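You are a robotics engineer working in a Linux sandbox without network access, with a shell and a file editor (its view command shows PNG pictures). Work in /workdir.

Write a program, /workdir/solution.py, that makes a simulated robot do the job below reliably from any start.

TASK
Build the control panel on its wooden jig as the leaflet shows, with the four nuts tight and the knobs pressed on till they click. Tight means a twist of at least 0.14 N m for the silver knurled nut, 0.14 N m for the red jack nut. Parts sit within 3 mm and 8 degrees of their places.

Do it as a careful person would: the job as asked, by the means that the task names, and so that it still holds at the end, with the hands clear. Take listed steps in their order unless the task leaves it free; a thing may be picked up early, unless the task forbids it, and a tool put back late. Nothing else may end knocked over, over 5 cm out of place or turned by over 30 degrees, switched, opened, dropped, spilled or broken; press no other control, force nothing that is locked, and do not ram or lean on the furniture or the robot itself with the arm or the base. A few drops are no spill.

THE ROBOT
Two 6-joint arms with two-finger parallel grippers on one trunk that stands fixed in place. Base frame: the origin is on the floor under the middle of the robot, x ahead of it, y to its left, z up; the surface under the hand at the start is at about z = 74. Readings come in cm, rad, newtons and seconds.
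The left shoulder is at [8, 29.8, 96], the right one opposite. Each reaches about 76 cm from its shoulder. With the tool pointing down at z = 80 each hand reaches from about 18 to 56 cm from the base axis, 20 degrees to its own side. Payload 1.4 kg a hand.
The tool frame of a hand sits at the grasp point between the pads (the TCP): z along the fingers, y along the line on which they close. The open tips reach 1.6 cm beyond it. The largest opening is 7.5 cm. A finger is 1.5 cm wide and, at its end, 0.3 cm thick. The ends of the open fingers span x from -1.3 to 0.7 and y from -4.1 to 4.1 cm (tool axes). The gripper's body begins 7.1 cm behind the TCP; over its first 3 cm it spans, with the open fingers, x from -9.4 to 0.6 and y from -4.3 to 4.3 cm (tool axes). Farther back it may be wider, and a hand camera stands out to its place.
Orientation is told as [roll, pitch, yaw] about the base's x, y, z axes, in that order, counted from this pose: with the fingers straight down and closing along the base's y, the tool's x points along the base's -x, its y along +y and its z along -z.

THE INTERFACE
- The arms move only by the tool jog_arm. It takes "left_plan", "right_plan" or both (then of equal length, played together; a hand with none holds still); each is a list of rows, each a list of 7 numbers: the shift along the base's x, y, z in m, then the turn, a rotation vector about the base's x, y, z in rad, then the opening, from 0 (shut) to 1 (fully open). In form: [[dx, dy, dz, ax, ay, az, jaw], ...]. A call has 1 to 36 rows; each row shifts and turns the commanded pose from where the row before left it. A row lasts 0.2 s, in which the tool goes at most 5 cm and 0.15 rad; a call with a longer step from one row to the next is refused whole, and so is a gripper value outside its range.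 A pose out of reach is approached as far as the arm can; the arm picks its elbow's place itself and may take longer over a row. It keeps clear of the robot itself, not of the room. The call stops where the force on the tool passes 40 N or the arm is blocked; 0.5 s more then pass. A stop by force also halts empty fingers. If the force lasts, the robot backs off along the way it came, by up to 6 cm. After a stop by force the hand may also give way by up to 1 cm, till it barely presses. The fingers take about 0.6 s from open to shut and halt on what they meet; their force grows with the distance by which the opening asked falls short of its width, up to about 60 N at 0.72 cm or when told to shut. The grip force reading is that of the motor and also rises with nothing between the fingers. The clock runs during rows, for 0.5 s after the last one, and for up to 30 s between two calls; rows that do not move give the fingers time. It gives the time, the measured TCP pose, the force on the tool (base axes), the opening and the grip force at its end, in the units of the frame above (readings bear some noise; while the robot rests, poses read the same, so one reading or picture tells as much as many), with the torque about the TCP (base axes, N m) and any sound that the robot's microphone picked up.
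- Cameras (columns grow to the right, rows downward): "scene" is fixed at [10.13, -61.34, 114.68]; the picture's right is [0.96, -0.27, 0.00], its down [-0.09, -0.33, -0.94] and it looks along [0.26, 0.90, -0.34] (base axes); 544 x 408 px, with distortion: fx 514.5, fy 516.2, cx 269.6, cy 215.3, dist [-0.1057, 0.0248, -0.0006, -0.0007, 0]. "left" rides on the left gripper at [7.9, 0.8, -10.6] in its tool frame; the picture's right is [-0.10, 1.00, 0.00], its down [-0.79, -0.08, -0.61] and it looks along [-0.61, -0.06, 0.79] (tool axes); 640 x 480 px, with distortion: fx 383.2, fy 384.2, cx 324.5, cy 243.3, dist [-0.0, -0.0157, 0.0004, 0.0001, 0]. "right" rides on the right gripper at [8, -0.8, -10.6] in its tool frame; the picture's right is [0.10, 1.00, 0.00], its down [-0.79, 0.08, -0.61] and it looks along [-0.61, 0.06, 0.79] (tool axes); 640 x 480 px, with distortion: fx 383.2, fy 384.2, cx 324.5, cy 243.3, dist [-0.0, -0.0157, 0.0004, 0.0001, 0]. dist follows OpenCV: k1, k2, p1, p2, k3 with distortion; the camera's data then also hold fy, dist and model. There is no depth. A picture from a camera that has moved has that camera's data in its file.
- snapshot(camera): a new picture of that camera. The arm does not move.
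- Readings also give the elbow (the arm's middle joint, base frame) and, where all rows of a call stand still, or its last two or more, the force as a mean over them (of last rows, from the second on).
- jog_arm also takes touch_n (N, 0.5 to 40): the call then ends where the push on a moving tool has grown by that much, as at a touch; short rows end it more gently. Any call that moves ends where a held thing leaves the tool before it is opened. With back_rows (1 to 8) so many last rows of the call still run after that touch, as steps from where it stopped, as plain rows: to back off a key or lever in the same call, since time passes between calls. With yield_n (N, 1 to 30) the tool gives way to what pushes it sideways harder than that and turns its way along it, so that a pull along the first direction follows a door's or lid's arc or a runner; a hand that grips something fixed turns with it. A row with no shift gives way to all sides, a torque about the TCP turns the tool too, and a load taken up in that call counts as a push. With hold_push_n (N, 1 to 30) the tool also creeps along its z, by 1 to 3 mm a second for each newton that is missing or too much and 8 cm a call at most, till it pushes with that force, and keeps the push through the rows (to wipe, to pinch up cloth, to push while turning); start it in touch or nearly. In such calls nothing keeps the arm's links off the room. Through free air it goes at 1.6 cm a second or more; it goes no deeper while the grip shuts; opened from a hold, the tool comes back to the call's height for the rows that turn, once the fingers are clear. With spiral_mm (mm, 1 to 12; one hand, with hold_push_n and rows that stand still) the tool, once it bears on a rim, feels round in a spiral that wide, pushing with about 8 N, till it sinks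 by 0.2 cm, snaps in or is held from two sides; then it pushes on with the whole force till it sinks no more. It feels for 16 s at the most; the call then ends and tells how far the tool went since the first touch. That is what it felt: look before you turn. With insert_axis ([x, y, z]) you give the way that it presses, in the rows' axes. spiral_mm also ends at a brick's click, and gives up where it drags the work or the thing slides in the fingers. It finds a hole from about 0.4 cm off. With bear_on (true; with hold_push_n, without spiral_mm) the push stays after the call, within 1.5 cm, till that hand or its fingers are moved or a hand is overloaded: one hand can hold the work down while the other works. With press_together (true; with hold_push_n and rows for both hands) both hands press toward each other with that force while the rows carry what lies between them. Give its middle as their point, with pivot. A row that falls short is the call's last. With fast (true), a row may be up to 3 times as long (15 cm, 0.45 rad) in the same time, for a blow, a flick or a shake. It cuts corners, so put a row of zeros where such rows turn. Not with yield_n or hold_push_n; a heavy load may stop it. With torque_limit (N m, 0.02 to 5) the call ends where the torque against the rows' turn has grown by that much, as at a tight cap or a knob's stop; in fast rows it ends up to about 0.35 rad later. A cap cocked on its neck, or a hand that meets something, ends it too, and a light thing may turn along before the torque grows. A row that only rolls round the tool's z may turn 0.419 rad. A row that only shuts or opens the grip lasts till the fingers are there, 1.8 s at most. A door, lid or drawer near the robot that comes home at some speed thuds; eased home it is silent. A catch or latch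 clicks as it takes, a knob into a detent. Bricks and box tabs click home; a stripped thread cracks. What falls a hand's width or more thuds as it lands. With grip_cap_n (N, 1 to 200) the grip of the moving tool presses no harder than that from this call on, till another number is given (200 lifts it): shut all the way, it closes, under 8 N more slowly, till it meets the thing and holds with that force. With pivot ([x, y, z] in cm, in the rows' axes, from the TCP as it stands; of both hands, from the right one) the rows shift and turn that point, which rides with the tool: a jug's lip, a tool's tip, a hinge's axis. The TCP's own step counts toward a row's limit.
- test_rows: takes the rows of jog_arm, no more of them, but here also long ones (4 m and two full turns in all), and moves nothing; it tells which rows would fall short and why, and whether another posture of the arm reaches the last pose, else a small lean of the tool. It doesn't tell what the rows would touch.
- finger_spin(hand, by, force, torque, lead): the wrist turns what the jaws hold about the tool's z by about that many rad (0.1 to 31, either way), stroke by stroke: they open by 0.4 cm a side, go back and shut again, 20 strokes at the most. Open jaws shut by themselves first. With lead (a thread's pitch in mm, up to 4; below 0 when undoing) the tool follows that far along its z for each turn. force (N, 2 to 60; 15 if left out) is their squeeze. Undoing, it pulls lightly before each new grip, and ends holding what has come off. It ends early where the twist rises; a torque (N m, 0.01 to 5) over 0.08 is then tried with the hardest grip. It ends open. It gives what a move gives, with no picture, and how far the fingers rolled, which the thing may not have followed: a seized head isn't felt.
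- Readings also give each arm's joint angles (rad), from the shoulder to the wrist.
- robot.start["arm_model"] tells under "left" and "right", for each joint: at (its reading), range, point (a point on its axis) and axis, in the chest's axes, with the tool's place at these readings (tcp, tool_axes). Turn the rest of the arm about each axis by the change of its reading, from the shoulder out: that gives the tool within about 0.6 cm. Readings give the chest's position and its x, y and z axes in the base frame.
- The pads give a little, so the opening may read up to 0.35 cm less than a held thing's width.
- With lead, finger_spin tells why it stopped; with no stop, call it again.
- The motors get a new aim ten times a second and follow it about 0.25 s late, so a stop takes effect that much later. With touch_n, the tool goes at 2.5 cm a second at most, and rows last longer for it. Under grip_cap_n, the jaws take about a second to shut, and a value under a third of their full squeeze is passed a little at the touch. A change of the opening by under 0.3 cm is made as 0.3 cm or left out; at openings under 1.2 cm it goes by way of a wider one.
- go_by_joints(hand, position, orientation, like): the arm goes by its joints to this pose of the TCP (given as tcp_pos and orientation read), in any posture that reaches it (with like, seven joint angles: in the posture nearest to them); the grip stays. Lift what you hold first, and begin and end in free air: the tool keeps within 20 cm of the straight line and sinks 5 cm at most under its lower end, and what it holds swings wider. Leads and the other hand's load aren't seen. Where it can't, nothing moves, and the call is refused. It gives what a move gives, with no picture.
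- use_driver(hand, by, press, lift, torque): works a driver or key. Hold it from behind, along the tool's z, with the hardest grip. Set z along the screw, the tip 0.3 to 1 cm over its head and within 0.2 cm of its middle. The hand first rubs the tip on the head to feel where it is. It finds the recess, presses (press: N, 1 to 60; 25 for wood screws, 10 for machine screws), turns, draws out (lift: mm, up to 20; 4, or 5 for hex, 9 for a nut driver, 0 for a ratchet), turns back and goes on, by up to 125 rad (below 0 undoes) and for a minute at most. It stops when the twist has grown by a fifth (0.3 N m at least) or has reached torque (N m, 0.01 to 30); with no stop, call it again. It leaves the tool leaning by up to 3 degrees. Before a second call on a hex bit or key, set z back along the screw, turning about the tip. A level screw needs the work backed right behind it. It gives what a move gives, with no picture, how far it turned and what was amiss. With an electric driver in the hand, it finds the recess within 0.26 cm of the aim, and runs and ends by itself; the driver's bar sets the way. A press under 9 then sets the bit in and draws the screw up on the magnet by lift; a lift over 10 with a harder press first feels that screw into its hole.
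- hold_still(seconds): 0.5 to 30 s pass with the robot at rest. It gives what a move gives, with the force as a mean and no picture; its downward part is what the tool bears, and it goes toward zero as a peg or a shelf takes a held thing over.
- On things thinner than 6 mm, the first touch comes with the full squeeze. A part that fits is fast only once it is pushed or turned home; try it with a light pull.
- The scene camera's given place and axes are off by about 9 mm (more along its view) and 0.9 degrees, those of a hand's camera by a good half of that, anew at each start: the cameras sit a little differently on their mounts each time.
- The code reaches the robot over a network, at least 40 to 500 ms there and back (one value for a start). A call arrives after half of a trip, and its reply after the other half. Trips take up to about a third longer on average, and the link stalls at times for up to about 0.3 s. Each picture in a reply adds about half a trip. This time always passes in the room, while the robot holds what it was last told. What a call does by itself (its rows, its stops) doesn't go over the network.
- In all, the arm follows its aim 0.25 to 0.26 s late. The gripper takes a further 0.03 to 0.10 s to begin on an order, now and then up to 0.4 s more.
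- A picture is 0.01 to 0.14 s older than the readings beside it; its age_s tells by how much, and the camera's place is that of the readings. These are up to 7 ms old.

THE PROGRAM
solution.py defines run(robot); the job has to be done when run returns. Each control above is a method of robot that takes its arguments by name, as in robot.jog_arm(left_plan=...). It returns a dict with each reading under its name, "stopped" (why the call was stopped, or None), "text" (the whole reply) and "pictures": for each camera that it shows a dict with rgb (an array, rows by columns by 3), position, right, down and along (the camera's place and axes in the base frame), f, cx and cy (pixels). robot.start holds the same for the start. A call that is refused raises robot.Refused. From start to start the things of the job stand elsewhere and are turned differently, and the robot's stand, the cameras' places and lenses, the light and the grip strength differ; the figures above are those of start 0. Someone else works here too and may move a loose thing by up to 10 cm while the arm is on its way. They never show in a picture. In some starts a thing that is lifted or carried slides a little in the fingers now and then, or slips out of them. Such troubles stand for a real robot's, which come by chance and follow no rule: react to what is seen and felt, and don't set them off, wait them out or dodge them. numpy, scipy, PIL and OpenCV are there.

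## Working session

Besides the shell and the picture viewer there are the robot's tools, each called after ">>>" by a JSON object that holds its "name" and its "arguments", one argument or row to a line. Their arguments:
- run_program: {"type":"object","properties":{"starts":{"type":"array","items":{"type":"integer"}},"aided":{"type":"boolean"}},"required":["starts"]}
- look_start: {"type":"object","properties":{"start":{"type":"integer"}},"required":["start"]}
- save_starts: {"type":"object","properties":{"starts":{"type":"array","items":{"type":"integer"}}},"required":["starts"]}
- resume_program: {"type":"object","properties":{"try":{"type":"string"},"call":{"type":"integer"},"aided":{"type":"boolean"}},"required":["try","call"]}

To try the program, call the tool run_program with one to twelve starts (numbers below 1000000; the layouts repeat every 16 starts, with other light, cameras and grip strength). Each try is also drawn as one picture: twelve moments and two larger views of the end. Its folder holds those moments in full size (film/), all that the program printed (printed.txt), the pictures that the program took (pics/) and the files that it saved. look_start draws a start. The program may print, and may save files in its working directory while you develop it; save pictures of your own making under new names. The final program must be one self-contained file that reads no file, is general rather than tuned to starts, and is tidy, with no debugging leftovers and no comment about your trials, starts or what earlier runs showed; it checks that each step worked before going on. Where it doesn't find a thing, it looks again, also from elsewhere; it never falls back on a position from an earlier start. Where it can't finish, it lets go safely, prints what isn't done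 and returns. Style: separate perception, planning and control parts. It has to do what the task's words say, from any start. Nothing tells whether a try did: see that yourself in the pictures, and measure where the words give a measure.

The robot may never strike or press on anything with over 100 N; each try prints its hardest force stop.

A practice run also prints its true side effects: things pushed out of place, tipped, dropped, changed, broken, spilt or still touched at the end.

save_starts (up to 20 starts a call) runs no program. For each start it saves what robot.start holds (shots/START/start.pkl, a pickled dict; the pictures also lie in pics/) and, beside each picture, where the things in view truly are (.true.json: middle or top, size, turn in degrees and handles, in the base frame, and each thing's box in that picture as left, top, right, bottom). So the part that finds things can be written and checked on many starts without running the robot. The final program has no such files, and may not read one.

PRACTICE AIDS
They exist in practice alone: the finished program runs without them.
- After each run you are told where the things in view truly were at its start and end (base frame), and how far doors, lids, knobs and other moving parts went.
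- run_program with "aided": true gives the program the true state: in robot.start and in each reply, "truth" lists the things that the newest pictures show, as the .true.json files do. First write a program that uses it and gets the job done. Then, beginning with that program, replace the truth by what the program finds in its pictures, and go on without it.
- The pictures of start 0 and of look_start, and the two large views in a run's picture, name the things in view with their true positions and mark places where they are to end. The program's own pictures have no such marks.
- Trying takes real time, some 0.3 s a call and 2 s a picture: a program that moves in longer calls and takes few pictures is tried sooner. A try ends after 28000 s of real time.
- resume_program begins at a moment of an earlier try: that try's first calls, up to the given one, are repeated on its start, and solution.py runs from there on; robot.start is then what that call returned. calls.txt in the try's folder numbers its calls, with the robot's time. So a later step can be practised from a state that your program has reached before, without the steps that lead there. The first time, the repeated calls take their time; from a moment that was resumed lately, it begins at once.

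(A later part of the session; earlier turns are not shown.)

```bash
cd /workdir; cat src/30_things.py src/40_views.py src/45_parts.py
```

```text
# ======================================================================================
# The things of the job
# ======================================================================================

TABLE = -2.5
JIG_HALF = np.array([3.9, 10.0])
JIG_CORNER = 0.52
POCKET_DEPTH = 0.6
POCKETS = np.array([[0.896, y, -POCKET_DEPTH] for y in (6.6, 2.2, -2.2, -6.6)])
POCKET_RADII = (1.266, 1.266, 1.266, 1.068)
SLOT_HALF_WIDTH, SLOT_LENGTH = 0.875, 2.46
LABEL_X = -2.796
VOL_STROKES = [[(-1.255, 0.382), (-1.017, -0.304)], [(-0.863, -0.292), (-0.623, 0.393)],
               arc((0.05, 0), (0.383, 0.412))[:, :2], [(0.763, 0.39), (0.763, -0.27)],
               [(0.88, -0.389), (1.32, -0.389)]]
TONE_STROKES = [[(-1.39, 0.286), (-0.88, 0.286)], [(-1.12, 0.18), (-1.12, -0.29)],
                arc((-0.419, 0), (0.292, 0.317))[:, :2], [(0.128, 0.1), (0.128, -0.29)],
                [(0.608, 0.29), (0.608, -0.1)], [(0.91, 0.24), (0.91, -0.24)],
                [(0.98, 0.296), (1.32, 0.296)], [(0.98, 0), (1.32, 0)], [(0.98, -0.303), (1.32, -0.303)]]
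OUT_STROKES = [arc((-0.886, 0.01), (0.382, 0.411))[:, :2], [(-0.166, 0.39), (-0.166, -0.1)],
               [(0.46, -0.1), (0.46, 0.39)], [(0.68, 0.396), (1.39, 0.396)], [(1.057, 0.24), (1.057, -0.39)]]
LABELS = [VOL_STROKES, VOL_STROKES, TONE_STROKES, OUT_STROKES]


@dataclass(frozen=True)
class Solid:
    """An upright prism: a box of half sizes `half` about `middle`, rounded off by `radius`."""
    radius: float
    low: float
    high: float
    half: tuple = (0.0, 0.0)
    middle: tuple = (0.0, 0.0)
    taper: float = 0.0

    def beside(self, points):
        offset = points[..., :2] - self.middle
        beyond = np.abs(offset) - self.half
        outside = norm(np.maximum(beyond, 0)) + np.minimum(beyond.max(-1), 0)
        return outside - self.radius - self.taper * np.clip(offset[..., 1], -self.half[1], self.half[1])

    def distance(self, points):
        beside = self.beside(points)
        above = np.maximum(points[..., 2] - self.high, self.low - points[..., 2])
        return np.hypot(np.maximum(beside, 0), np.maximum(above, 0)) + np.minimum(np.maximum(beside, above), 0)

    def blocks(self, points, eye, margin):
        """Whether the sight lines from the eye to the points pass through."""
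        rise = np.maximum(eye[2] - points[:, 2], 0.01)
        enter, leave = (np.clip((z - points[:, 2]) / rise, 0, 1) for z in (self.low, self.high))
        part = enter[:, None] + (leave - enter)[:, None] * np.linspace(0.03, 1, 12)
        spots = points[:, None] + part[..., None] * (eye - points)[:, None]
        return (self.beside(spots) < margin).any(1) & (points[:, 2] < self.high - 0.01)


@dataclass(frozen=True, eq=False)
class Kind:
    """A kind of thing. Round ones stand on their origin, with a tab toward -x if they have one."""
    name: str
    solids: tuple
    rings: tuple = ()
    radius: float = 0.0
    height: float = 0.0
    has_tab: bool = False

    @cached_property
    def extent(self):
        """How far it reaches from its origin."""
        return max(np.hypot(norm(np.abs(solid.middle) + solid.half) + solid.radius, max(solid.high, -solid.low))
                   for solid in self.solids)


TAB = (Solid(0, 0.1, 0.31, (0.6, 0.8), (-1.45, 0)), Solid(0, 0.3, 0.43, (0.35, 0.7), (-2.0, 0)))
POT = dict(solids=(Solid(1.2, 0, 1.4), Solid(0.435, 1.4, 2.0), Solid(0.3, 2.0, 3.55)) + TAB,
           rings=((1.2, 0.1), (1.2, 1.4), (0.435, 1.4), (0.435, 2.0), (0.21, 3.6)), radius=1.2, height=3.6, has_tab=True)
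VOLUME = Kind("volume potentiometer", **POT)
TONE = Kind("tone potentiometer", **POT)
JACK = Kind("jack socket", (Solid(0.99, 0, 1.4), Solid(0.465, 1.4, 2.1)) + TAB,
            ((0.99, 0.1), (0.99, 1.4), (0.465, 1.4), (0.465, 2.1), (0.272, 2.1)), 0.99, 2.1, True)
SILVER_NUT = Kind("silver nut", (Solid(0.85, 0, 0.8),), ((0.85, 0), (0.85, 0.8), (0.467, 0.8)), 0.85, 0.8)
RED_NUT = Kind("red nut", (Solid(1.05, 0, 0.8),), ((1.05, 0), (1.05, 0.8), (0.463, 0.8)), 1.05, 0.8)
KNOB = Kind("knob", (Solid(1.33, 0, 0.06), Solid(0.96, 0.45, 1.8)), ((1.346, 0.05), (0.711, 1.89)), 0.96, 1.9)
PLATE_HOLES = np.array([[0.0, y, 0.0] for y in (6.6, 2.2, -2.2, -6.6)])
PLATE_THICKNESS = 0.2
PLATE = Kind("plate", (Solid(1.78, -PLATE_THICKNESS, 0, (0, 7.1), (0, -0.31), 0.0423),))
JIG = Kind("jig", (Solid(JIG_CORNER, TABLE, 0, tuple(JIG_HALF - JIG_CORNER)),))
REST = Kind("plate rest", tuple(Solid(0, TABLE, TABLE + 1.0, (2.4, 0.4), (-11.2, y)) for y in (4.5, -4.5))
            + (Solid(0, TABLE, TABLE + 0.4, (0.8, 5.6), (-11.2, 0)),))


@dataclass(eq=False)
class Thing:
    kind: Kind
    frame: np.ndarray = field(default_factory=lambda: np.eye(4))

    @property
    def place(self):
        return self.frame[:3, 3]

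    def distance(self, points):
        local = carry(inverse(self.frame), points)
        return np.min([solid.distance(local) for solid in self.kind.solids], 0)


def hidden(points, eye, things, margin=0.0):
    """Which points the things hide from the eye."""
    covered = np.zeros(len(points), bool)
    for thing in things:
        back = inverse(thing.frame)
        local, local_eye = carry(back, points), carry(back, eye)
        for solid in thing.kind.solids:
            covered |= solid.blocks(local, local_eye, margin)
    return covered


# ======================================================================================
# Perception: pictures and edges
# ======================================================================================

BRIGHT_LEFT, BRIGHT_RIGHT, DARK_LINE, ANY_STEP = 1, -1, 0, 2


@dataclass
class Edges:
    """Points on a model's edges, with direction, look and the group that each belongs to."""
    points: np.ndarray
    directions: np.ndarray
    looks: np.ndarray
    groups: np.ndarray

    @classmethod
    def of(cls, pieces):
        """From pieces (polyline, number of points, look, group)."""
        points, directions = zip(*[along(line, count) for line, count, _, _ in pieces])
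        counts = [piece[1] for piece in pieces]
        return cls(np.vstack(points), np.vstack(directions),
                   np.repeat([piece[2] for piece in pieces], counts),
                   np.repeat([piece[3] for piece in pieces], counts))

    def __getitem__(self, chosen):
        return Edges(self.points[chosen], self.directions[chosen], self.looks[chosen], self.groups[chosen])


class View:
    """A hand camera's picture, with the camera's pose (eye) and the tool's."""

    def __init__(self, shot):
        self.rgb = shot["rgb"].astype(np.float32)
        self.focal = np.array([shot["f"], shot["fy"]])
        self.middle = np.array([shot["cx"], shot["cy"]])
        self.distortion = np.array(shot["dist"], float)
        axes = Rotation.from_matrix(np.array([shot["right"], shot["down"], shot["along"]]).T)
        self.told = pose(axes.as_matrix(), shot["position"])
        self.grey = cv2.GaussianBlur(self.rgb @ np.float32([0.5, 0.5, 0]), (0, 0), 0.6)
        self.free = np.ones(self.grey.shape, np.uint8)
        self.eye = self.tool = np.eye(4)

    def pixels(self, points, eye=None):
        local = carry(inverse(self.eye if eye is None else eye), points)
        depth = np.maximum(local[..., 2], 0.5)
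        x, y = local[..., 0] / depth, local[..., 1] / depth
        k1, k2, p1, p2, k3 = self.distortion
        r2 = np.minimum(x * x + y * y, 2.0)
        radial = 1 + r2 * (k1 + r2 * (k2 + r2 * k3))
        bent = [x * radial + 2 * p1 * x * y + p2 * (r2 + 2 * x * x),
                y * radial + p1 * (r2 + 2 * y * y) + 2 * p2 * x * y]
        return np.stack(bent, -1) * self.focal + self.middle

    @staticmethod
    def sample(image, pixels):
        pixels = pixels.astype(np.float32)
        return cv2.remap(image, pixels[..., 0], pixels[..., 1], cv2.INTER_LINEAR, borderMode=cv2.BORDER_REPLICATE)

    def sees(self, pixels, rim=3):
        size = np.array(self.grey.shape[::-1])
        index = np.clip(np.round(pixels), 0, size - 1).astype(int)
        inside = ((pixels > rim) & (pixels < size - 1 - rim)).all(-1)
        return inside & (self.free[index[..., 1], index[..., 0]] > 0)

    def mask_fingers(self, mount, opening):
        self.free[:] = 1
        self.free[375:] = 0
        heights = np.array([1.6, 0.24, -1.1, -2.2, -3.5, -7.1])
        back, thick = finger_section(heights)
        for side in (1, -1):
            corners = np.array([[(x, side * (opening / 2 + y), z) for x in (b, FINGER_FRONT) for y in (0, t)]
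                                for z, b, t in zip(heights, back, thick)])
            pixels = np.round(self.pixels(corners, mount)).astype(np.int32)
            for k in range(len(heights) - 1):
                cv2.fillConvexPoly(self.free, cv2.convexHull(pixels[k:k + 2].reshape(-1, 2)), 0)
        self.free = cv2.erode(self.free, np.ones((7, 7), np.uint8))

    def project(self, edges, eye):
        """Edge points in the picture and the normals to their left."""
        pixels = self.pixels(edges.points, eye)
        ahead = unit(self.pixels(edges.points + 0.02 * edges.directions, eye) - pixels)
        return pixels, np.stack([ahead[:, 1], -ahead[:, 0]], -1)

    def search(self, pixels, normals, looks, reach):
        """The best matching edge within reach of each pixel along its normal, and its strength."""
        steps = np.arange(-reach - 3, reach + 3.01, 0.5)
        spots = pixels[:, None] + steps[None, :, None] * normals[:, None]
        sideways = normals[:, None, ::-1] * [1, -1]
        if (looks == ANY_STEP).all():
            line = sum(self.sample(self.rgb, spots + k * sideways) for k in (-1, 0, 1)) / 3
            response = norm(line[:, 8:-4] - line[:, 4:-8]) * 0.75
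        else:
            line = sum(self.sample(self.grey, spots + k * sideways) for k in (-1, 0, 1)) / 3
            response = np.where(looks[:, None] == DARK_LINE, (line[:, 2:-10] + line[:, 10:-2]) / 2 - line[:, 6:-6],
                                (line[:, 8:-4] - line[:, 4:-8]) * looks[:, None])
        steps = steps[7:-7]
        peaks = (response[:, 1:-1] >= response[:, 2:]) & (response[:, 1:-1] >= response[:, :-2])
        best = np.argmax(peaks * response[:, 1:-1] * np.exp(-0.8 * (steps / reach) ** 2), 1)
        row = np.arange(len(best))
        before, top, after = (response[row, best + k] for k in range(3))
        found = peaks[row, best] & (top > 0)
        offset = steps[best] + 0.25 * (before - after) / np.minimum(before - 2 * top + after, -1e-6) * found
        return pixels + offset[:, None] * normals, np.where(found, top, 0)


@dataclass
class Fit:
    """The outcome of laying a model's edges on pictures."""
    frame: np.ndarray
    values: np.ndarray
    information: np.ndarray
    groups: np.ndarray
    matched: np.ndarray

    def share(self, *groups):
        chosen = np.isin(self.groups, groups) if groups else np.ones(len(self.groups), bool)
        return self.matched[chosen].sum() / (chosen.sum() + 2)


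def fit_edges(views, edges_in, frame_of, information, reaches, guess=None, strong=40.0):
    """Moves a model till its edges lie on those in the views.

    frame_of(values) is the model's pose, with values zero by prior; edges_in(view, frame, reach)
    gives the edges to look for. Bright things bleed over their edges, so a swell is fitted too.
    """
    count = len(information)
    values = np.r_[np.zeros(count) if guess is None else guess, 0.0]
    prior = np.pad(information, (0, 1))
    prior[-1, -1] = 0.3 ** -2
    for reach in reaches:
        frame, found = frame_of(values[:count]), []
        for view in views:
            edges = edges_in(view, frame, reach)
            pixels, normals = view.project(edges, inverse(frame) @ view.eye)
            seen = view.sees(pixels)
            if seen.sum() >= 4:
                edges, normals = edges[seen], normals[seen]
                found.append((view, edges, normals) + view.search(pixels[seen], normals, edges.looks, reach))
        if not found:
            return Fit(frame, values[:count], information, np.zeros(0, int), np.zeros(0, bool))
        strength = np.concatenate([entry[4] for entry in found])
        weights = np.clip(strength / strong, 0, 1) ** 2 * (strength > 0.2 * strong)

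        def misfit(trial):
            back = inverse(frame_of(trial[:count]))
            return np.concatenate([((view.pixels(edges.points, back @ view.eye) - targets) * normals).sum(1)
                                   - trial[-1] * (edges.looks % 2 * edges.looks)
                                   for view, edges, normals, targets, _ in found])

        values, total = least_squares(misfit, values, 0 * values, prior, weights, max(0.7, 0.6 * reach))
    matched = (np.abs(misfit(values)) < 0.9) & (weights > 0.08)
    return Fit(frame_of(values[:count]), values[:count], inverse(inverse(total)[:count, :count]),
               np.concatenate([entry[1].groups for entry in found]), matched)


# ======================================================================================
# Perception: the fingers and the jig
# ======================================================================================

def finger_edges(opening):
    """The outline of both fingers as their own camera sees it, in the tool's frame."""
    pieces = []
    back, thick = FINGER_BACK[:4], FINGER_THICKNESS[:4]
    lines = [([(FINGER_FRONT, 0.05, TIP), (FINGER_FRONT, thick[0][0] - 0.05, TIP)], 8),
             ([(back[0][0], 0, TIP), (FINGER_FRONT - 0.05, 0, TIP)], 8)]
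    for k in range(3):
        lines.append(([(x, 0, z) for x, z in (back[k + 1], back[k])], 12))
        lines.append(([(FINGER_FRONT, y, z) for y, z in thick[k:k + 2]], 16))
    for side in (1, -1):
        pieces += [((np.array(line) + [0, opening / 2 + 0.013, 0]) * [1, side, 1], count, side, side)
                   for line, count in lines]
    return Edges.of(pieces)


def find_mount(view, nominal):
    """How the camera sits on the hand, from a picture of the open fingers."""
    edges = finger_edges(FULL_OPENING)
    information = spread([0.4] * 3, [0.006] * 3)
    view.eye = nominal
    pixels, normals = view.project(edges, nominal)
    image = cv2.GaussianBlur(np.log(view.rgb.max(2) + 20), (0, 0), 1.5)
    slides = np.stack(np.meshgrid(*[np.arange(-52, 53, 1.5)] * 2), -1).reshape(-1, 1, 2)
    near_tip = edges.points[:, 2] > 0.3
    for side in (1, -1):
        own = edges.groups == side
        outward = 4 * normals[own] * edges.looks[own, None]
        step = view.sample(image, pixels[own] + slides + outward) - view.sample(image, pixels[own] + slides - outward)
        pixels[own] += slides[(step.clip(-0.7, 0.7) @ (1 + 2 * near_tip[own])).argmax()]
    guess, _ = least_squares(lambda six: (view.pixels(edges.points, twist(six) @ nominal) - pixels)[near_tip].ravel() / 4,
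                             np.zeros(6), np.zeros(6), information, rounds=3)
    return fit_edges([view], lambda *_: edges, lambda six: inverse(twist(six)), information, (8, 5, 3, 2, 2), guess, 30)


OUTLINE, LETTERS, FIRST_POCKET = 0, 1, 2


def jig_edges():
    (long_x, long_y), pieces = JIG_HALF, []
    inner = JIG_HALF - JIG_CORNER
    for k, corner in enumerate([(1, 1), (-1, 1), (-1, -1), (1, -1)]):
        pieces.append((arc(inner * corner, JIG_CORNER, k * np.pi / 2, (k + 1) * np.pi / 2), 4, BRIGHT_LEFT, OUTLINE))
    for side in (1, -1):
        pieces.append((side * np.array([(long_x, -inner[1]), (long_x, inner[1])]), 80, BRIGHT_LEFT, OUTLINE))
        pieces.append((side * np.array([(inner[0], long_y), (-inner[0], long_y)]), 30, BRIGHT_LEFT, OUTLINE))
    for k, ((x, y, _), radius, strokes) in enumerate(zip(POCKETS, POCKET_RADII, LABELS)):
        half, end = SLOT_HALF_WIDTH, x - SLOT_LENGTH
        sweep, neck = np.pi - np.arcsin(half / radius) - 0.1, x - np.sqrt(radius ** 2 - half ** 2) - 0.1
        rim = [(arc((x, y), radius, -sweep, sweep), 28), ([(neck, y + half), (end + 0.1, y + half)], 7),
               ([(end, y + half - 0.1), (end, y - half + 0.1)], 7), ([(end + 0.1, y - half), (neck, y - half)], 7)]
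        pieces += [(line, count, BRIGHT_RIGHT, FIRST_POCKET + k) for line, count in rim]
        for stroke in map(np.array, strokes):
            pieces.append((np.c_[LABEL_X + stroke[:, 1], y - stroke[:, 0]], 12 if len(stroke) > 2 else 4,
                           DARK_LINE, LETTERS))
    return Edges.of(pieces)


JIG_EDGES = jig_edges()


def track_jig(view, doubt, covers=(), strict=False):
    """Corrects the view's pose on the jig's edges. Gives the tool's covariance, or None."""
    tool, eye = view.tool, view.eye
    shown = JIG_EDGES[~hidden(JIG_EDGES.points, eye[:3, 3], covers, margin=0.15)]

    def edges_in(_view, _frame, reach):
        return shown[(shown.groups == OUTLINE) | (reach < 5) | ((shown.groups != LETTERS) & (reach < 8))]

    def frame_of(six):
        return tool @ inverse(twist(six)) @ inverse(tool)

    pixels = 383 * doubt / norm(eye[:3, 3])
    reaches = [reach for reach in (32, 20, 12, 7) if reach < 3.5 * pixels] + [4, 3, 2]
    fit = fit_edges([view], edges_in, frame_of, spread([doubt] * 3, [0.06 * doubt] * 3), reaches)
    inner = fit.share(*range(LETTERS, FIRST_POCKET + 4))
    if fit.matched.sum() < 70 or fit.share(OUTLINE) < 0.55 or inner < 0.4:
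        return None
    if strict and (fit.matched.sum() < 220 or fit.share(LETTERS) < 0.45):
        return None
    view.eye, view.tool = inverse(fit.frame) @ eye, inverse(fit.frame) @ tool
    return inverse(fit.information)


def jig_guesses(view):
    """Poses, in the view's frame of reference, where a block of wood of the jig's size lies on the mat."""
    cell = 0.3
    ground = np.stack(np.meshgrid(np.arange(-25, 30, cell), np.arange(-40, 40, cell), [TABLE / 2], indexing="ij"), -1)
    ground = ground[:, :, 0]
    pixels = view.pixels(ground)
    seen, colour = view.sees(pixels), view.sample(view.rgb, pixels)
    if seen.sum() < 2000:
        return []
    warmth = (colour[..., 0] - colour[..., 2]) / (colour[..., 0] + colour[..., 2] + 20)
    wood = np.clip((warmth - np.percentile(warmth[seen], 8) - 0.08) / 0.12, 0, 1)
    wood = ((2 * wood - 1) * seen).astype(np.float32)
    grid = np.stack(np.meshgrid(np.arange(-36, 37) * cell, np.arange(-48, 49) * cell, indexing="ij"), -1)
    yaws, scores = np.radians(np.arange(-27, 28, 3)), []
    for yaw in yaws:
        beyond = (np.abs(grid @ turn_about(2, yaw)[:2, :2]) - JIG_HALF).max(-1)
        inside, around = beyond < 0, (beyond > 0.6) & (beyond < 2.6)
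        means = [cv2.filter2D(wood, -1, (part / part.sum()).astype(np.float32), borderType=cv2.BORDER_CONSTANT)
                 for part in (inside, around)]
        scores.append(means[0].clip(0) * (-means[1]).clip(0))
    scores, guesses = np.array(scores), []
    while len(guesses) < 3 and scores.max() > 0.12:
        k, i, j = np.unravel_index(scores.argmax(), scores.shape)
        guesses.append(upright(np.r_[ground[i, j, :2], 0], yaws[k]))
        scores[:, max(i - 8, 0):i + 9, max(j - 8, 0):j + 9] = 0
    return guesses


def find_jig(view):
    """Looks for the jig anywhere in the view; as track_jig."""
    eye, tool = view.eye, view.tool
    for guess in jig_guesses(view):
        view.eye, view.tool = inverse(guess) @ eye, inverse(guess) @ tool
        covariance = track_jig(view, 1.5, strict=True)
        if covariance is not None:
            return covariance
    view.eye, view.tool = eye, tool
    return None


# ======================================================================================
# Perception: the loose parts
# ======================================================================================

FIRST_HOLE, FLANK, TAB_EDGE = 4, 10, 11
SIDE=[0]


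def fixed_edges(kind):
    """The edges of a part that don't depend on where it is seen from."""
    if kind is PLATE:
        body = kind.solids[0]
        wide, narrow = body.middle[1] + body.half[1], body.middle[1] - body.half[1]
        flare = np.arcsin(body.taper)
        head = arc((0, wide), body.radius + body.taper * body.half[1], -flare, np.pi + flare)
        tail = arc((0, narrow), body.radius - body.taper * body.half[1], np.pi + flare, 2 * np.pi - flare)
        lines = [(head, 30, 0), (tail, 24, 1), ([head[-1], tail[0]], 50, 2), ([tail[-1], head[0]], 50, 3)]
        lines += [(arc(hole, 0.51), 16, FIRST_HOLE + k) for k, hole in enumerate(PLATE_HOLES)]
    else:
        lines = [(arc((0, 0), radius, z=z), 36 if radius > 0.6 else 20, k) for k, (radius, z) in enumerate(kind.rings)]
    if kind.has_tab:
        lines += [([(-1.0, y, 0.31), (-2.05, y, 0.31)], 5, TAB_EDGE) for y in (0.8, -0.8)]
        for y in (-0.552, 0, 0.552):
            lines += [([(-1.7, y + s, 0.43), (-2.3, y + s, 0.43)], 3, TAB_EDGE) for s in (0.15, -0.15)]
            lines += [([(x, y - 0.07, 0.43), (x, y + 0.07, 0.43)], 2, TAB_EDGE) for x in (-1.645, -2.355)]
    return Edges.of([(line, count, ANY_STEP, group) for line, count, group in lines])


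ROUND_KINDS = (VOLUME, TONE, JACK, SILVER_NUT, RED_NUT, KNOB)
FIXED_EDGES = {kind: fixed_edges(kind) for kind in ROUND_KINDS + (PLATE,)}


def part_edges(kind, frame, eye, covers=()):
    """The edges of a part that can be seen from the eye."""
    local = carry(inverse(frame), eye)
    edges, flanks = FIXED_EDGES[kind], []
    for solid in kind.solids:
        if solid.half == (0, 0) and solid.high - solid.low > 0.35 and norm(local[:2]) > 2:
            swing = np.arccos(solid.radius / norm(local[:2]))
            for angle in np.arctan2(local[1], local[0]) + np.array([swing, -swing]):
                spot = solid.radius * np.cos(angle), solid.radius * np.sin(angle)
                flanks.append(([spot + (solid.low,), spot + (solid.high,)], 6, ANY_STEP, FLANK))
    if flanks:
        edges = Edges(*(np.concatenate(pair) for pair in zip(vars(edges).values(), vars(Edges.of(flanks)).values())))
    if kind is PLATE:
        outward = np.cross(edges.directions, UP) * np.where(edges.groups < FIRST_HOLE, 1, -1)[:, None]
        side_shows = ((local - edges.points) * outward).sum(1) > 0
        edges = replace(edges, points=edges.points - np.outer(side_shows, UP) * PLATE_THICKNESS * SIDE[0])
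    else:
        edges = edges[~hidden(edges.points, local, [Thing(kind)], margin=-0.02)]
    return edges[~hidden(carry(frame, edges.points), eye, covers, margin=0.05)]


def fit_part(kind, frame, views, information, reaches, covers=()):
    """Fits a part's pose; the prior is on its shift and turn in its own frame."""
    return fit_edges(views, lambda view, now, _: part_edges(kind, now, view.eye[:3, 3], covers),
                     lambda six: frame @ twist(six), information, reaches)
```

```bash
cd /workdir; cat src/50_search.py src/60_planning.py
```

```text
# ======================================================================================
# Perception: searching the table
# ======================================================================================

CELL = 0.1
GROUND = np.stack(np.meshgrid(np.arange(-21, 21, CELL), np.arange(-28, 28, CELL), [0], indexing="ij"), -1)[:, :, 0]
MAT = np.array([(x, y, TABLE) for x in range(-16, 17) for y in range(-19, 20) if abs(x) > 5 or abs(y) > 11])
SIGNATURES = {VOLUME: ((1.2, 1.4, 0.7), (0.435, 2.0, 0.3)), JACK: ((0.99, 1.4, 0.5), (0.465, 2.0, 0.25), (0.272, 2.0, 0.25)),
              SILVER_NUT: ((0.85, 0.8, 0.55), (0.467, 0.8, 0.45)), RED_NUT: ((1.05, 0.8, 0.55), (0.467, 0.8, 0.45)),
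              KNOB: ((1.346, 0.05, 0.45), (0.711, 2.0, 0.55))}  # rings: radius, height, weight


class Overhead:
    """A view seen from straight above, level by level, as the way its edges run."""

    def __init__(self, view):
        self.view, self.levels = view, {}
        self.image = np.log(cv2.GaussianBlur(view.rgb, (0, 0), 0.6) + 25)

    def level(self, height):
        """Cosine and sine of twice the edges' direction, faded out where there is no edge."""
        if height not in self.levels:
            pixels = self.view.pixels(GROUND + [0, 0, TABLE + height])
            image, seen = self.view.sample(self.image, pixels), self.view.sees(pixels)
            dy, dx = cv2.Sobel(image, -1, 1, 0), cv2.Sobel(image, -1, 0, 1)
            scale = seen / ((dx * dx + dy * dy).sum(-1) + 0.5)
            self.levels[height] = [(part.sum(-1) * scale).astype(np.float32) for part in (dx * dx - dy * dy, 2 * dx * dy)]
        return self.levels[height]

    def ring(self, radius, height):
        """For each cell, how clearly a ring shows around it, from -1 to 1."""
        span = int(radius / CELL) + 3
        x, y = np.mgrid[-span:span + 1, -span:span + 1] * CELL
        band, angle = np.exp(-0.5 * ((np.hypot(x, y) - radius) / 0.05) ** 2), 2 * np.arctan2(y, x)
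        return sum(cv2.filter2D(part, -1, (band * wave / band.sum()).astype(np.float32))
                   for part, wave in zip(self.level(height), (np.cos(angle), np.sin(angle))))


def clearness(view, points, covers, around=1.0):
    """How well the view shows things at these places, from 0 to 1."""
    eye = view.eye[:3, 3]
    seen = np.mean([view.sees(view.pixels(points + around * np.array(side))) for side in
                    ((1, 0, 0), (-1, 0, 0), (0, 1, 0), (0, -1, 0))], 0) ** 3
    away = norm(eye - points)
    steep = np.clip((eye[2] - points[:, 2]) / away, 0, 1)
    return seen * ~hidden(points, eye, covers, 0.2) * steep ** 3 * np.minimum(26 / away, 1) ** 2


def fused(views, maps, covers, height):
    """The mean of the views' maps, each counted by how well it shows the place."""
    coarse = GROUND[2::5, 2::5] + [0, 0, TABLE + height]
    weights = [cv2.resize(clearness(view, coarse.reshape(-1, 3), covers).reshape(coarse.shape[:2]),
                          GROUND.shape[1::-1]) for view in views]
    slop = np.ones((3, 3), np.uint8)
    return [sum(weight * cv2.dilate(one, slop) for weight, one in zip(weights, column)) / (sum(weights) + 0.15)
            for column in zip(*maps)]


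def peaks(score, least, apart):
    """Cells at which the score is highest, best first."""
    score = score.copy()
    while score.max() > least:
        cell = np.unravel_index(score.argmax(), score.shape)
        yield cell
        cv2.circle(score, (int(cell[1]), int(cell[0])), int(apart / CELL), 0, -1)


def tab_heading(kind, frame, views):
    """The heading at which the part's tab best explains the edges around it."""
    tab = FIXED_EDGES[kind][FIXED_EDGES[kind].groups == TAB_EDGE]
    yaws = np.radians(np.arange(0, 360, 5))
    turns = np.swapaxes(turn_about(2, yaws), 1, 2)
    points, directions = (tab.points @ turns).reshape(-1, 3), (tab.directions @ turns).reshape(-1, 3)
    edges, total, count = Edges(points, directions, np.full(len(points), ANY_STEP), None), 0, 8
    for view in views:
        eye = inverse(frame) @ view.eye
        pixels, normals = view.project(edges, eye)
        seen = view.sees(pixels) & ~kind.solids[0].blocks(points, eye[:3, 3], 0.05)
        strength = np.minimum(view.search(pixels, normals, edges.looks, 2)[1], 70)
        total, count = total + (strength * seen).reshape(len(yaws), -1).sum(1), count + seen.reshape(len(yaws), -1).sum(1)
    return wrap(heading(frame) + yaws[np.argmax(total / count)])


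def tint(kind, frame, view):
    """How much redder and how much bluer than the mat a part's broadest face is, as logarithms."""
    face = arc((0, 0), (kind.rings[1][0] + 0.46) / 2, z=kind.rings[1][1])
    face = face[~hidden(face, carry(inverse(frame), view.eye[:3, 3]), [Thing(kind)], -0.02)]
    mat = view.pixels(MAT)
    if view.sees(mat).sum() < 20 or not len(face):
        return np.zeros(2)
    colours = [np.median(view.sample(view.rgb, pixels[None])[0], 0) + 10
               for pixels in (view.pixels(carry(frame, face)), mat[view.sees(mat)])]
    red, green, blue = np.log(colours[0] / colours[1])
    return np.array([red - green, blue - red])


def clearest(views, points, covers, most):
    """The views that show these places best."""
    marks = np.array([clearness(view, points, covers).mean() for view in views])
    return [views[k] for k in np.argsort(-marks)[:most] if marks[k] > max(0.3 * marks.max(), 0.01)]


def measure_part(kind, place, views, covers, doubt=0.2):
    """Fits an upright part to each view. Gives its mean pose and the share of its edges that were found."""
    frame = upright(place)
    if kind.has_tab:
        frame = upright(place, tab_heading(kind, frame, views))
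    information = spread(doubt, doubt, 0.02, 0.003, 0.003, 0.08 if kind.has_tab else 0.001)
    fits = [fit_part(kind, frame, [view], information, (4, 3, 2), covers) for view in views]
    trust = [fit.share() ** 4 * (3 if view.on_jig else 1) + 1e-6 for fit, view in zip(fits, views)]
    values = np.average([fit.values for fit in fits], 0, trust) * [1, 1, 0, 0, 0, 1]
    return frame @ twist(values), np.mean([fit.share() for fit in fits])


def name_part(place, kinds, views, covers):
    """The part that stands at a place, if one does."""
    views = clearest(views, place[None] + [0, 0, 0.8], covers, 3)
    if not views:
        return None
    kind, frame, share = max(((kind, *measure_part(kind, place, views, covers)) for kind in kinds), key=lambda one: one[2])
    if share < 0.53:
        return None
    if kind is not KNOB:
        red, blue = np.mean([tint(kind, frame, view) for view in views], 0)
        if (kind is RED_NUT) != (red > 0.45):
            return None
        if kind is VOLUME and blue > 0.12:
            kind = TONE
    return Thing(kind, frame)


def measure_plate(frames, views, covers, reaches=(12, 7, 4, 3, 2)):
    """The best fit of the plate, begun from each of these poses."""
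    return max((fit_part(PLATE, frame, views, spread(0.5, 0.5, 0.5, 0.12, 0.2, 0.08), reaches, covers) for frame in frames),
               key=Fit.share)


def find_plate(holes, views, covers):
    """The plate, from a map of where its holes may be."""
    holes = cv2.dilate(holes.astype(np.float32), np.ones((3, 3), np.uint8))
    best, yaws = np.zeros(holes.shape), np.zeros(holes.shape)
    for yaw in np.radians(np.arange(-90, 90, 1.5)):
        offsets = carry(upright((0, 0, 0), yaw), PLATE_HOLES) / CELL
        row = sum(cv2.warpAffine(holes, np.array([[1, 0, -dy], [0, 1, -dx]]), holes.shape[::-1]) for dx, dy, _ in offsets) / 4
        yaws[row > best], best = yaw, np.maximum(row, best)
    fits = []
    for cell in islice(peaks(best, 0.2, 2.0), 4):
        place = GROUND[cell] + [0, 0, TABLE + 0.9]
        chosen = clearest(views, carry(upright(place, yaws[cell]), PLATE_HOLES), covers, 4)
        fits.append(measure_plate([upright(place, yaws[cell] + end) @ twist([0, 0, 0, 0, roll, 0])
                                   for end in (0, np.pi) for roll in (0, 0.3, -0.3)], chosen, covers))
        if fits[-1].share() > 0.9:
            break
    fit = max(fits, key=Fit.share, default=None)
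    return Thing(PLATE, fit.frame) if fit and fit.share() > 0.5 else None


def search_table(views, covers, with_plate):
    """The loose things that the views show."""
    maps = []
    for overhead in map(Overhead, views):
        maps.append([sum(weight * overhead.ring(radius, z) for radius, z, weight in rings) for rings in SIGNATURES.values()]
                    + [overhead.ring(0.51, z) for z in (0.2, 0.8, 1.4) if with_plate])
    scores = np.array(fused(views, maps, covers, 0.8))
    plate = find_plate(scores[len(SIGNATURES):].max(0), views, covers) if with_plate else None
    found, scores = [plate] if plate else [], scores[:len(SIGNATURES)]
    for cell in peaks(scores.max(0), 0.2, 1.3):
        place, own = GROUND[cell] + [0, 0, TABLE], scores[:, cell[0], cell[1]]
        if all(thing.distance(place[None] + [0, 0, 0.3])[0] > 0.5 for thing in found + covers):
            part = name_part(place, [kind for kind, one in zip(SIGNATURES, own) if one > 0.6 * own.max()], views, covers + found)
            found += [part] if part else []
    return found


# ======================================================================================
# Planning: room, ways and viewpoints
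# ======================================================================================

LEAFLET_FOOT, LEAFLET_LEAN = 18.5, 0.49
NEIGHBOURS = Kind("neighbouring work", (Solid(0, TABLE, 0.6, (9.5, 10), (0.5, -36.3)),
                                        Solid(0, TABLE, 8.0, (25, 10), (0, 44))))
SHELF = Kind("robot's shelf", (Solid(0, 79.5, 86.0, (16.5, 60)),))
TRAVEL_HEIGHT = 1.8
YAWS = np.radians(np.arange(-180, 180, 10))


def hand_spheres(opening):
    """The hand as spheres (x, y, z, radius) in the tool's frame, padded more the farther from the tips."""
    spheres = [(8.6, 0, -11.6, 3.2), (-4.4, 0, -16.6, 5.5)]
    spheres += [(x, y, z, 0.6) for x in np.linspace(-9.4, 0.6, 5) for y in (-4.3, 0, 4.3) for z in (-7.1, -10.1)]
    for z in (1.6, 1.15, 0.6, 0.0, -0.8, -1.8, -3.2, -5.0):
        back, thick = finger_section(z)
        spheres += [(x, side * (opening / 2 + y), z, 0.04 * (TIP - z)) for side in (1, -1) for y in (0, thick)
                    for x in np.linspace(back, FINGER_FRONT, 3 + int(-back))]
    return np.array(spheres)


# The robot keeps this outline of the open hand, at the pose that it reads, clear of its shelf.
GUARDED = np.array([(x, y * side, z) for side in (1, -1) for low, high in (((4.0, TIP), (6.2, -5.2)), ((6.2, -5.2), (4.3, -11)))
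                    for y, z in np.linspace(low, high, 8) for x in (FINGER_FRONT, finger_section(z)[0])]
                   + [(-9.5, y, z) for y in (-5.7, 5.7) for z in (-4.5, -7, -10)])


def guard_room(linkage, q):
    tools = linkage.forward(q)[0]
    return SHELF.solids[0].distance(GUARDED @ np.swapaxes(tools[:, :3, :3], 1, 2) + tools[:, None, :3, 3]).min(1)


def thing_spheres(kind, held):
    """A held thing's outline as spheres in the tool's frame."""
    points = FIXED_EDGES[kind].points[::3]
    return np.c_[carry(held, points), np.zeros(len(points))]


class Bench:
    """What is known to be on the table."""

    def __init__(self):
        self.fixed = [Thing(JIG), Thing(REST), Thing(NEIGHBOURS)]
        self.shelf = Thing(SHELF)
        self.loose, self.fitted = [], []

    def things(self, but=()):
        return [thing for thing in self.fixed + self.loose + self.fitted if thing not in but]

    def room(self, tools, spheres, but=(), enough=2.0):
        """For each tool pose, the least gap between the spheres and anything else; below 0 if they meet."""
        points = spheres[:, :3] @ np.swapaxes(tools[:, :3, :3], 1, 2) + tools[:, None, :3, 3]
        radii, height = np.broadcast_to(spheres[:, 3], points.shape[:2]), points[..., 2] - TABLE
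        gaps = (LEAFLET_FOOT - points[..., 0]) * np.cos(LEAFLET_LEAN) + height * np.sin(LEAFLET_LEAN)
        gaps = np.minimum(gaps, self.shelf.distance(points)) - radii
        gaps[height - radii < -0.06] = -1
        for thing in self.things(but):
            near = norm(points - thing.place) < thing.kind.extent + radii + enough
            gaps[near] = np.minimum(gaps[near], thing.distance(points[near]) - radii[near])
        return np.minimum(gaps.min(1), enough)


def raised(tool, spheres, height):
    """The tool's pose, lifted if need be till the spheres are above the height."""
    return shift(z=max(0.0, height - (carry(tool, spheres[:, :3])[:, 2] - spheres[:, 3]).min())) @ tool


def eased(linkage, start, end, step=3.8):
    """Joint rows from start to end that begin and finish gently."""
    for count in range(1, 200):
        part = np.linspace(0, 1, count + 1)
        way = start + (end - start) * (part - 0.12 * np.sin(2 * np.pi * part))[:, None]
        poses = linkage.forward(way)[0]
        steps = untwist(inverse(poses[:-1]) @ poses[1:])
        if norm(steps[:, :3]).max() < min(step, 0.8 * count) and norm(steps[:, 3:]).max() < 0.135:
            return way[1:]


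def free_room(bench, arm, q, spheres, but=()):
    """The room at each of these joint readings; below 0 also where the arm can't or won't go there."""
    room = np.minimum(guard_room(arm.linkage, q) + 0.3, bench.room(arm.calibration.forward(q)[0], spheres, but))
    return np.where(((q > JOINT_LOW) & (q < JOINT_HIGH)).all(1), room, -1)


def plan_way(bench, arm, goal, spheres, but=()):
    """Joint rows up, across and down to the goal, as low as leaves room; None if there is no way."""
    calibration, ends = arm.calibration, np.array([arm.q, arm.joints_for(goal[None])[0]])
    need = np.minimum(0.6, free_room(bench, arm, ends, spheres, but) - 0.1)
    for detour in (0, 1, 2):
        for height in TRAVEL_HEIGHT + np.array([0, 1.2, 2.4, 3.4, 5, 8]):
            tops = [raised(tool, spheres, height) for tool in (arm.tool, goal)]
            if detour:
                outward = [shift(x=np.clip(-4 - top[0, 3], -3 * detour, 3 * detour)) @ top for top in tops]
                tops = [tops[0], outward[0], outward[1], tops[1]]
            corners = np.clip(calibration.backward(np.array(tops)), JOINT_LOW + 0.01, JOINT_HIGH - 0.01)
            across = np.vstack([np.linspace(a, b, 2 + int(25 * np.abs(b - a).max())) for a, b in zip(corners, corners[1:])])
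            gone = np.abs(across[:, None] - ends).max(-1)
            if (free_room(bench, arm, across, spheres, but) > np.minimum(0.6, (need + gone).min(1))).all():
                corners = [ends[0], *corners, ends[1]]
                return np.vstack([eased(arm.linkage, a, b) for k, (a, b) in enumerate(zip(corners, corners[1:]))
                                  if k == len(corners) - 2 or np.abs(b - a).max() > 0.003])
    return None


def viewpoints(bench, arm, target, distance):
    """Tool poses from which the camera has the target clear of the fingers, and what speaks against each."""
    yaws, tilts = (grid.ravel() for grid in np.meshgrid(YAWS, np.radians(np.arange(-10, 36, 5))))
    axes = hand_turn(yaws, tilts)
    tools = pose(axes, target - axes @ (arm.linkage.mount[:3, 3] + distance * np.array([-0.39, 0, 0.92])))
    q = arm.calibration.backward(tools)
    good = (arm.calibration.slack(q) > 0.05) & (tools[:, 2, 3] > TRAVEL_HEIGHT + 2)
    good[good] = free_room(bench, arm, q[good], hand_spheres(FULL_OPENING)) > 1.0
    costs = 2 * tilts + 0.25 * np.abs(q[:, 5]) + np.abs(q[:, 4] - np.pi / 2)
    around = target + np.array([(0, 0, 0), (-2, 0, 0), (-4, 0, 0), (-6, 0, 0)])
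    for k in np.flatnonzero(good):
        costs[k] += 0.4 * hidden(around, (tools[k] @ arm.linkage.mount)[:3, 3], [bench.shelf]).sum()
    return tools[good], costs[good]
```

```bash
cd /workdir; cat src/70_arm.py src/80_skills.py; cat solution.py; cat dev/lib.py dev/harness.py dev/fake.py
```

```text
# ======================================================================================
# Control: one arm
# ======================================================================================

class Arm:
    """Moves one hand to true poses over the jig and takes its pictures."""

    def __init__(self, robot, side, state):
        self.robot, self.side, self.state = robot, side, state
        self.linkage = Linkage(side, state["chest position"])
        self.calibration = Calibration(self.linkage)
        self.jaw = self.opening
        self.play = np.zeros(3)
        self.drift = np.zeros(3)
        self.aim, self.lag = self.told, np.zeros(6)

    def reading(self, name):
        return self.state[f"{self.side}_{name}"]

    @property
    def told(self):
        """The tool's pose as the robot tells it."""
        axes = Rotation.from_euler("xyz", self.reading("orientation")).as_matrix() @ np.diag([-1.0, 1, -1])
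        return pose(axes, self.reading("tcp_pos"))

    @property
    def q(self):
        return self.linkage.backward(self.told)

    @property
    def tool(self):
        return shift(*self.drift) @ self.calibration.forward(self.q, self.play)[0]

    @property
    def opening(self):
        return self.reading("opening")

    @property
    def force(self):
        return np.array(self.state.get(f"{self.side}_mean force", self.reading("contact_force")))

    def jog(self, joints, openings=None, touching=False, **options):
        """Plays joint readings, one a row. Tells why it stopped, if it did.

        The soft arm rests a little off its aim; that lag is learnt in free air and allowed for.
        """
        before = self.q
        aims = self.linkage.forward(np.atleast_2d(joints) + self.lag)[0]
        openings = np.broadcast_to(self.jaw if openings is None else openings, len(aims))
        stopped = None
        for first in range(0, len(aims), 36):
            stopped = stopped or self.send(aims[first:first + 36], openings[first:first + 36], **options)
        if stopped:
            self.aim = self.linkage.forward(self.q + self.lag)[0]
        elif not touching:
            share = np.clip(np.abs(self.q - before).max() / 0.3, 0.4, 0.8)
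            self.lag += share * (self.linkage.backward(self.aim) - self.q - self.lag)
        return stopped

    def send(self, aims, openings, **options):
        before, poses = self.q, np.concatenate([self.aim[None], aims])
        swings = Rotation.from_matrix(poses[1:, :3, :3] @ np.swapaxes(poses[:-1, :3, :3], 1, 2)).as_rotvec()
        rows = np.c_[np.diff(poses[:, :3, 3], axis=0) / 100, swings, np.clip(openings / FULL_OPENING, 0, 1)]
        rows[np.abs(rows) < 1e-9] = 0
        reply = self.robot.jog_arm(**{f"{self.side}_plan": rows.tolist()}, **options)
        self.state.clear()
        self.state.update(reply)
        self.aim, self.jaw = aims[-1], openings[-1]
        self.play = np.clip(self.play + (self.q - before)[Calibration.LOOSE_JOINTS] / 0.002, -1, 1)
        return reply["stopped"]

    def joints_for(self, tools):
        """Readings at which the tool has these poses, one after the other."""
        tools = shift(*-self.drift) @ tools
        way = np.diff(self.calibration.backward(tools, self.play), axis=0, prepend=self.q[None])
        play, plays = self.play, []
        for step in way[:, Calibration.LOOSE_JOINTS]:
            play = np.clip(play + step / 0.002, -1, 1)
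            plays.append(play)
        return self.calibration.backward(tools, np.array(plays))

    def move(self, target, step=2.0, **options):
        """Goes straight to the target, so many cm a row."""
        gap = untwist(inverse(self.tool) @ target)
        count = int(max(1, np.ceil(norm(gap[:3]) / step), np.ceil(norm(gap[3:]) / 0.1)))
        return self.jog(self.joints_for(blend(self.tool, target, count)), **options)

    def settle(self, target, tolerance=0.05, tries=3):
        for _ in range(tries):
            if norm(self.tool[:3, 3] - target[:3, 3]) < tolerance:
                break
            self.move(target)

    def swing_to(self, joints):
        return self.jog(eased(self.linkage, self.q, joints))

    def set_jaw(self, opening, **options):
        self.send(self.aim[None], np.array([opening], float), **options)

    def wait(self, rows=3):
        self.send(np.tile(self.aim, (rows, 1, 1)), np.full(rows, self.jaw))

    def shoot(self):
        return self.robot.snapshot(camera=self.side)["pictures"][self.side]

    def snapshot(self):
        view = View(self.shoot())
        view.tool = self.tool
        view.eye = view.tool @ self.calibration.mount
        view.mask_fingers(self.calibration.mount, self.opening)
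        return view

    def look(self, covers=()):
        """Takes a picture, and corrects the arm's calibration if the jig is in it."""
        view, known = self.snapshot(), len(self.calibration.sightings)
        covariance = track_jig(view, 1.0 if known < 6 else 0.3, covers, known < 6) if known else None
        if covariance is None and known < 6:
            covariance = find_jig(view)
        view.on_jig = covariance is not None
        if view.on_jig:
            self.calibration.learn(self.q, self.play, view.eye, covariance)
            self.drift = np.zeros(3)
            expected = self.tool
            gain = 0.05 ** 2 * inverse(0.05 ** 2 * np.eye(3) + covariance[:3, :3])
            self.drift = expected[:3, :3] @ gain @ (inverse(expected) @ view.tool)[:3, 3]
        return view


# ======================================================================================
# Control: getting ready and looking around
# ======================================================================================

class Stuck(Exception):
    """A step can't be done."""


class Worker:
    """Both arms at the bench; one works while the other is parked."""

    def __init__(self, robot):
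        state = dict(robot.start)
        self.arms = [Arm(robot, side, state) for side in ("left", "right")]
        self.bench = Bench()
        self.out = None

    @staticmethod
    def park_pose(arm):
        return pose(hand_turn(0), (27, -42 * arm.linkage.sense, 96))

    def park(self):
        arm = self.out
        if arm:
            self.go(arm, arm.calibration.stand @ self.park_pose(arm))
            self.out = None

    def go(self, arm, goal, spheres=None, but=()):
        if self.out is not arm:
            self.park()
            self.out = arm
        spheres = hand_spheres(arm.jaw) if spheres is None else spheres
        way = plan_way(self.bench, arm, goal, spheres, but)
        if way is None:
            raise Stuck("the hand has no free way")
        arm.drift = np.zeros(3)
        return arm.jog(way)

    def find_jig_with(self, arm):
        """Learns how the camera sits on the hand, then looks for the jig."""
        def visit(x, y, tilt):
            arm.swing_to(arm.linkage.backward(pose(hand_turn(0, tilt), (x, -y * arm.linkage.sense, 96))))

        shots = []
        for spot in ((28, 22, 0), (26, 12, 0.05), (30, 4, 0.15)):
            visit(*spot)
            shots.append(arm.shoot())
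        mount = find_mount(View(dict(shots[0], rgb=np.mean([shot["rgb"] for shot in shots], 0))), arm.linkage.mount)
        arm.calibration.set_mount(mount.values, mount.information)
        for spot in ((34, -4, 0.25), (27, -3, 0), (34, 9, 0.25), (27, 9, 0), (30, -10, 0.15), (30, 16, 0.15), (24, 3, 0)):
            if arm.look().on_jig:
                return
            visit(*spot)
        raise Stuck("the jig can't be found")

    def calibrate(self, arm):
        """Looks at the jig from postures that differ as much as they can."""
        self.find_jig_with(arm)
        self.out, self.bench.shelf.frame = arm, arm.calibration.stand
        visited = [arm.q]
        for distance in (26, 22, 19, 22, 19, 22, 19, 19):
            tools = np.vstack([viewpoints(self.bench, arm, np.array([0, y, 0]), distance)[0] for y in (-3, 3)])
            gaps = norm((arm.calibration.backward(tools)[:, None] - visited) * [1, 1, 1, 1, 1.5, 0.4])
            if len(tools):
                self.go(arm, tools[gaps.min(1).argmax()])
                arm.look(self.bench.things())
                visited.append(arm.q)

    def get_ready(self):
        for arm in self.arms:
            arm.swing_to(arm.linkage.backward(self.park_pose(arm)))
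        for arm in self.arms:
            self.park()
            self.calibrate(arm)

    def best_viewpoint(self, target, distance):
        """The arm and the pose from which a place is best seen."""
        choices = []
        for arm in self.arms:
            tools, costs = viewpoints(self.bench, arm, target, distance)
            choices += [(cost + 0.15 * (arm is not self.out), arm, tool) for tool, cost in zip(tools, costs)]
        return min(choices, key=lambda choice: choice[0])[1:] if choices else (None, None)

    def look_over(self, targets, distance):
        """Pictures of these places, taken with as few changes of arm as may be."""
        plans = [self.best_viewpoint(target, distance) for target in targets]
        views = []
        for arm in sorted(self.arms, key=lambda arm: arm is not self.out):
            for tool in (tool for chosen, tool in plans if chosen is arm):
                arm.jaw = FULL_OPENING
                self.go(arm, tool)
                views.append(arm.look(self.bench.things()))
        return views


SURVEY = [np.array([x, y, TABLE]) for row, y in enumerate((-20, -7, 6, 18)) for x in (-13, 0, 12)[::(-1) ** row]]


import sys; sys.path.insert(0,'/workdir/dev')
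from lib import *
def run(robot):
    robot=Spy(robot);w=Worker(robot);t0=time.process_time();log=[];TR={}
    look=Arm.look
    def spy(a,c=()):
        b=a.tool;v=look(a,c);log.append(f"{a.side[0]}{int(v.on_jig)}:{norm((v.tool-b)[:3,3])*10:.0f}")
        for t in robot.truth or (): TR[(t['name'],tuple(t['centre']))]=t
        return v
    Arm.look=spy
    w.get_ready();log.append('|');TR.clear();V=w.look_over(SURVEY,25)
    pickle.dump(dict(views=[pack(v) for v in V],truth=list(TR.values()),stand=[a.calibration.stand for a in w.arms],cal=[(a.calibration.values,a.calibration.mean,a.calibration.information,a.calibration.sightings) for a in w.arms],chest=robot.start['chest position']),open('survey.pkl','wb'))
    print(' '.join(log),len(V),robot.n,round(time.process_time()-t0,1),w.arms[0].calibration.values[:2].round(1),w.arms[1].calibration.values[:2].round(1))
import glob,sys,pickle,time,os
sys.path.insert(0,'/workdir/dev')
from show import sheet
for _f in sorted(glob.glob('/workdir/src/[0-9]*.py')): exec(compile(open(_f).read(),_f,'exec'))
np.set_printoptions(precision=3,suppress=True,linewidth=200)
def draw(v,pts,scale=1,col=(0,255,0),im=None,r=1):
    if im is None: im=cv2.resize(v.rgb.clip(0,255).astype(np.uint8),None,fx=scale,fy=scale,interpolation=cv2.INTER_CUBIC)
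    for u in v.pixels(pts).reshape(-1,2):
        if abs(u).max()<2000: cv2.circle(im,tuple(np.round(((u+.5)*scale-.5)*16).astype(int)),int(r*12),col,-1,cv2.LINE_AA,4)
    return im
exec(compile(open('/workdir/dev/harness.py').read(),'harness.py','exec'))
# development only: records calls, lets an experiment script run with the sources
import os,re,copy
TRUEJIG={1:(38.1,5.0),7:(38.1,-10),14:(48.1,0)}
NAME={'large volume potentiometer':VOLUME,'blue tone potentiometer':TONE,'black jack socket':JACK,'tapered control panel':PLATE,'silver knurled nut':SILVER_NUT,'red jack nut':RED_NUT,'black skirted knob':KNOB}
KINDS={k.name:k for k in ROUND_KINDS+(PLATE,JIG,REST)}
def _kind(n): return KINDS[n]
import copyreg; copyreg.pickle(Kind,lambda k:(_kind,(k.name,)))
class Spy:
    def __init__(s,r): s.r=r;s.n=0;s.start=r.start;s.Refused=r.Refused;s.truth=r.start.get('truth');s.pics=0;s.verbose=False
    def __getattr__(s,name):
        if name.startswith('__'): raise AttributeError(name)
        f=getattr(s.r,name)
        def call(**k):
            x=f(**k);s.n+=1
            if x.get('truth') is not None: s.truth=x['truth']
            if name=='snapshot': s.pics+=1
            if x.get('stopped'): print(f'[{s.n}] stopped:',x['stopped'])
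            extra=[l for l in x.get('text','').split('\n') if l and not re.match(r'(left|right|time|chest|truth)',l)]
            if extra and name!='snapshot' and not x.get('stopped'): print(f'[{s.n}]',' | '.join(extra)[:300])
            return x
        return call
    def __reduce__(s): return (_nospy,())
def _nospy(): return None
def layout(): return int(re.search(r'start(\d+)',os.getcwd()).group(1))
def truth_things(truth,jig):
    out=[]
    for t in truth:
        k=NAME.get(t['name'])
        if k is None: continue
        c=np.array(t['centre'])-np.r_[jig,76.5];a=np.radians(t.get('yaw',0)+90)
        if k.has_tab: c[:2]+=(.68 if k is JACK else .58)*np.array([np.cos(a),np.sin(a)])
        c[2]+=.1 if k is PLATE else -k.height/2
        out.append(Thing(k,upright(c,a)))
    return out
def deg(x): return np.degrees(x).round(1)
def sv(name,v,*pts,crop=None,scale=2):
    im=None
    for p,c in zip(pts,[(0,255,0),(255,0,255),(255,255,0)]*9): im=draw(v,p,scale,c,im)
    if im is None: im=draw(v,np.zeros((0,3)),scale)
    if crop: im=im[crop[1]*scale:crop[3]*scale,crop[0]*scale:crop[2]*scale]
    cv2.imwrite(name+'.png',im[...,::-1])

def pack(v):
    d=dict(vars(v));d['rgb']=cv2.imencode('.png',v.rgb.astype(np.uint8))[1];d['free']=np.packbits(v.free);del d['grey'];return d
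def unpack(d):
    v=View.__new__(View);vars(v).update(d);v.rgb=cv2.imdecode(d['rgb'],1).astype(np.float32);v.free=np.unpackbits(d['free']).reshape(v.rgb.shape[:2])
    v.grey=cv2.GaussianBlur(v.rgb@np.float32([.5,.5,0]),(0,0),.6);return v

JIGS={0:(33,10),1:(38,5),2:(43,5),3:(43,-10),4:(38,-5),5:(43,0),6:(48,0),7:(38,-10),8:(43,-5),9:(38,-5),10:(38,10),11:(33,-10),12:(38,10),13:(48,5),14:(48,0),15:(33,5)}
def jig_of(n): return np.array(JIGS[n%16])+[.1,0]
def load_survey(d):
    D=pickle.load(open(d+'/survey.pkl','rb'));n=int(re.search(r'start(\d+)',d).group(1))
    return [unpack(v) for v in D['views']],truth_things(D['truth'],jig_of(n)),D
from lib import *
class Fake:
    Refused=ValueError
    def __init__(s):
        s.p={'left':pose(hand_turn(0),(27,42,96)),'right':pose(hand_turn(0),(27,-42,96))};s.o={'left':7.5,'right':7.5};s.n=0;s.rows=0;s.start=s.reply()
    def reply(s):
        r={'chest position':[0,0,96],'stopped':None,'text':''}
        for k,p in s.p.items():
            r[k+'_tcp_pos']=p[:3,3].copy();r[k+'_orientation']=Rotation.from_matrix(p[:3,:3]@np.diag([-1.,1,-1])).as_euler('xyz');r[k+'_opening']=s.o[k];r[k+'_contact_force']=[0,0,0]
        return r
    def jog_arm(s,**k):
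        s.n+=1
        for side in s.p:
            for r in k.get(side+'_plan',()):
                r=np.array(r);assert norm(r[:3])<.05 and norm(r[3:6])<.15,r
                s.p[side]=pose(turn(r[3:6])@s.p[side][:3,:3],s.p[side][:3,3]+100*r[:3]);s.o[side]=7.5*r[6];s.rows+=1
        return s.reply()
def fake_worker(jig,cls=None):
    w=(cls or Worker)(Fake())
    for a in w.arms: a.calibration.values[:2]=jig
    w.bench.shelf.frame=w.arms[0].calibration.stand
    return w
```

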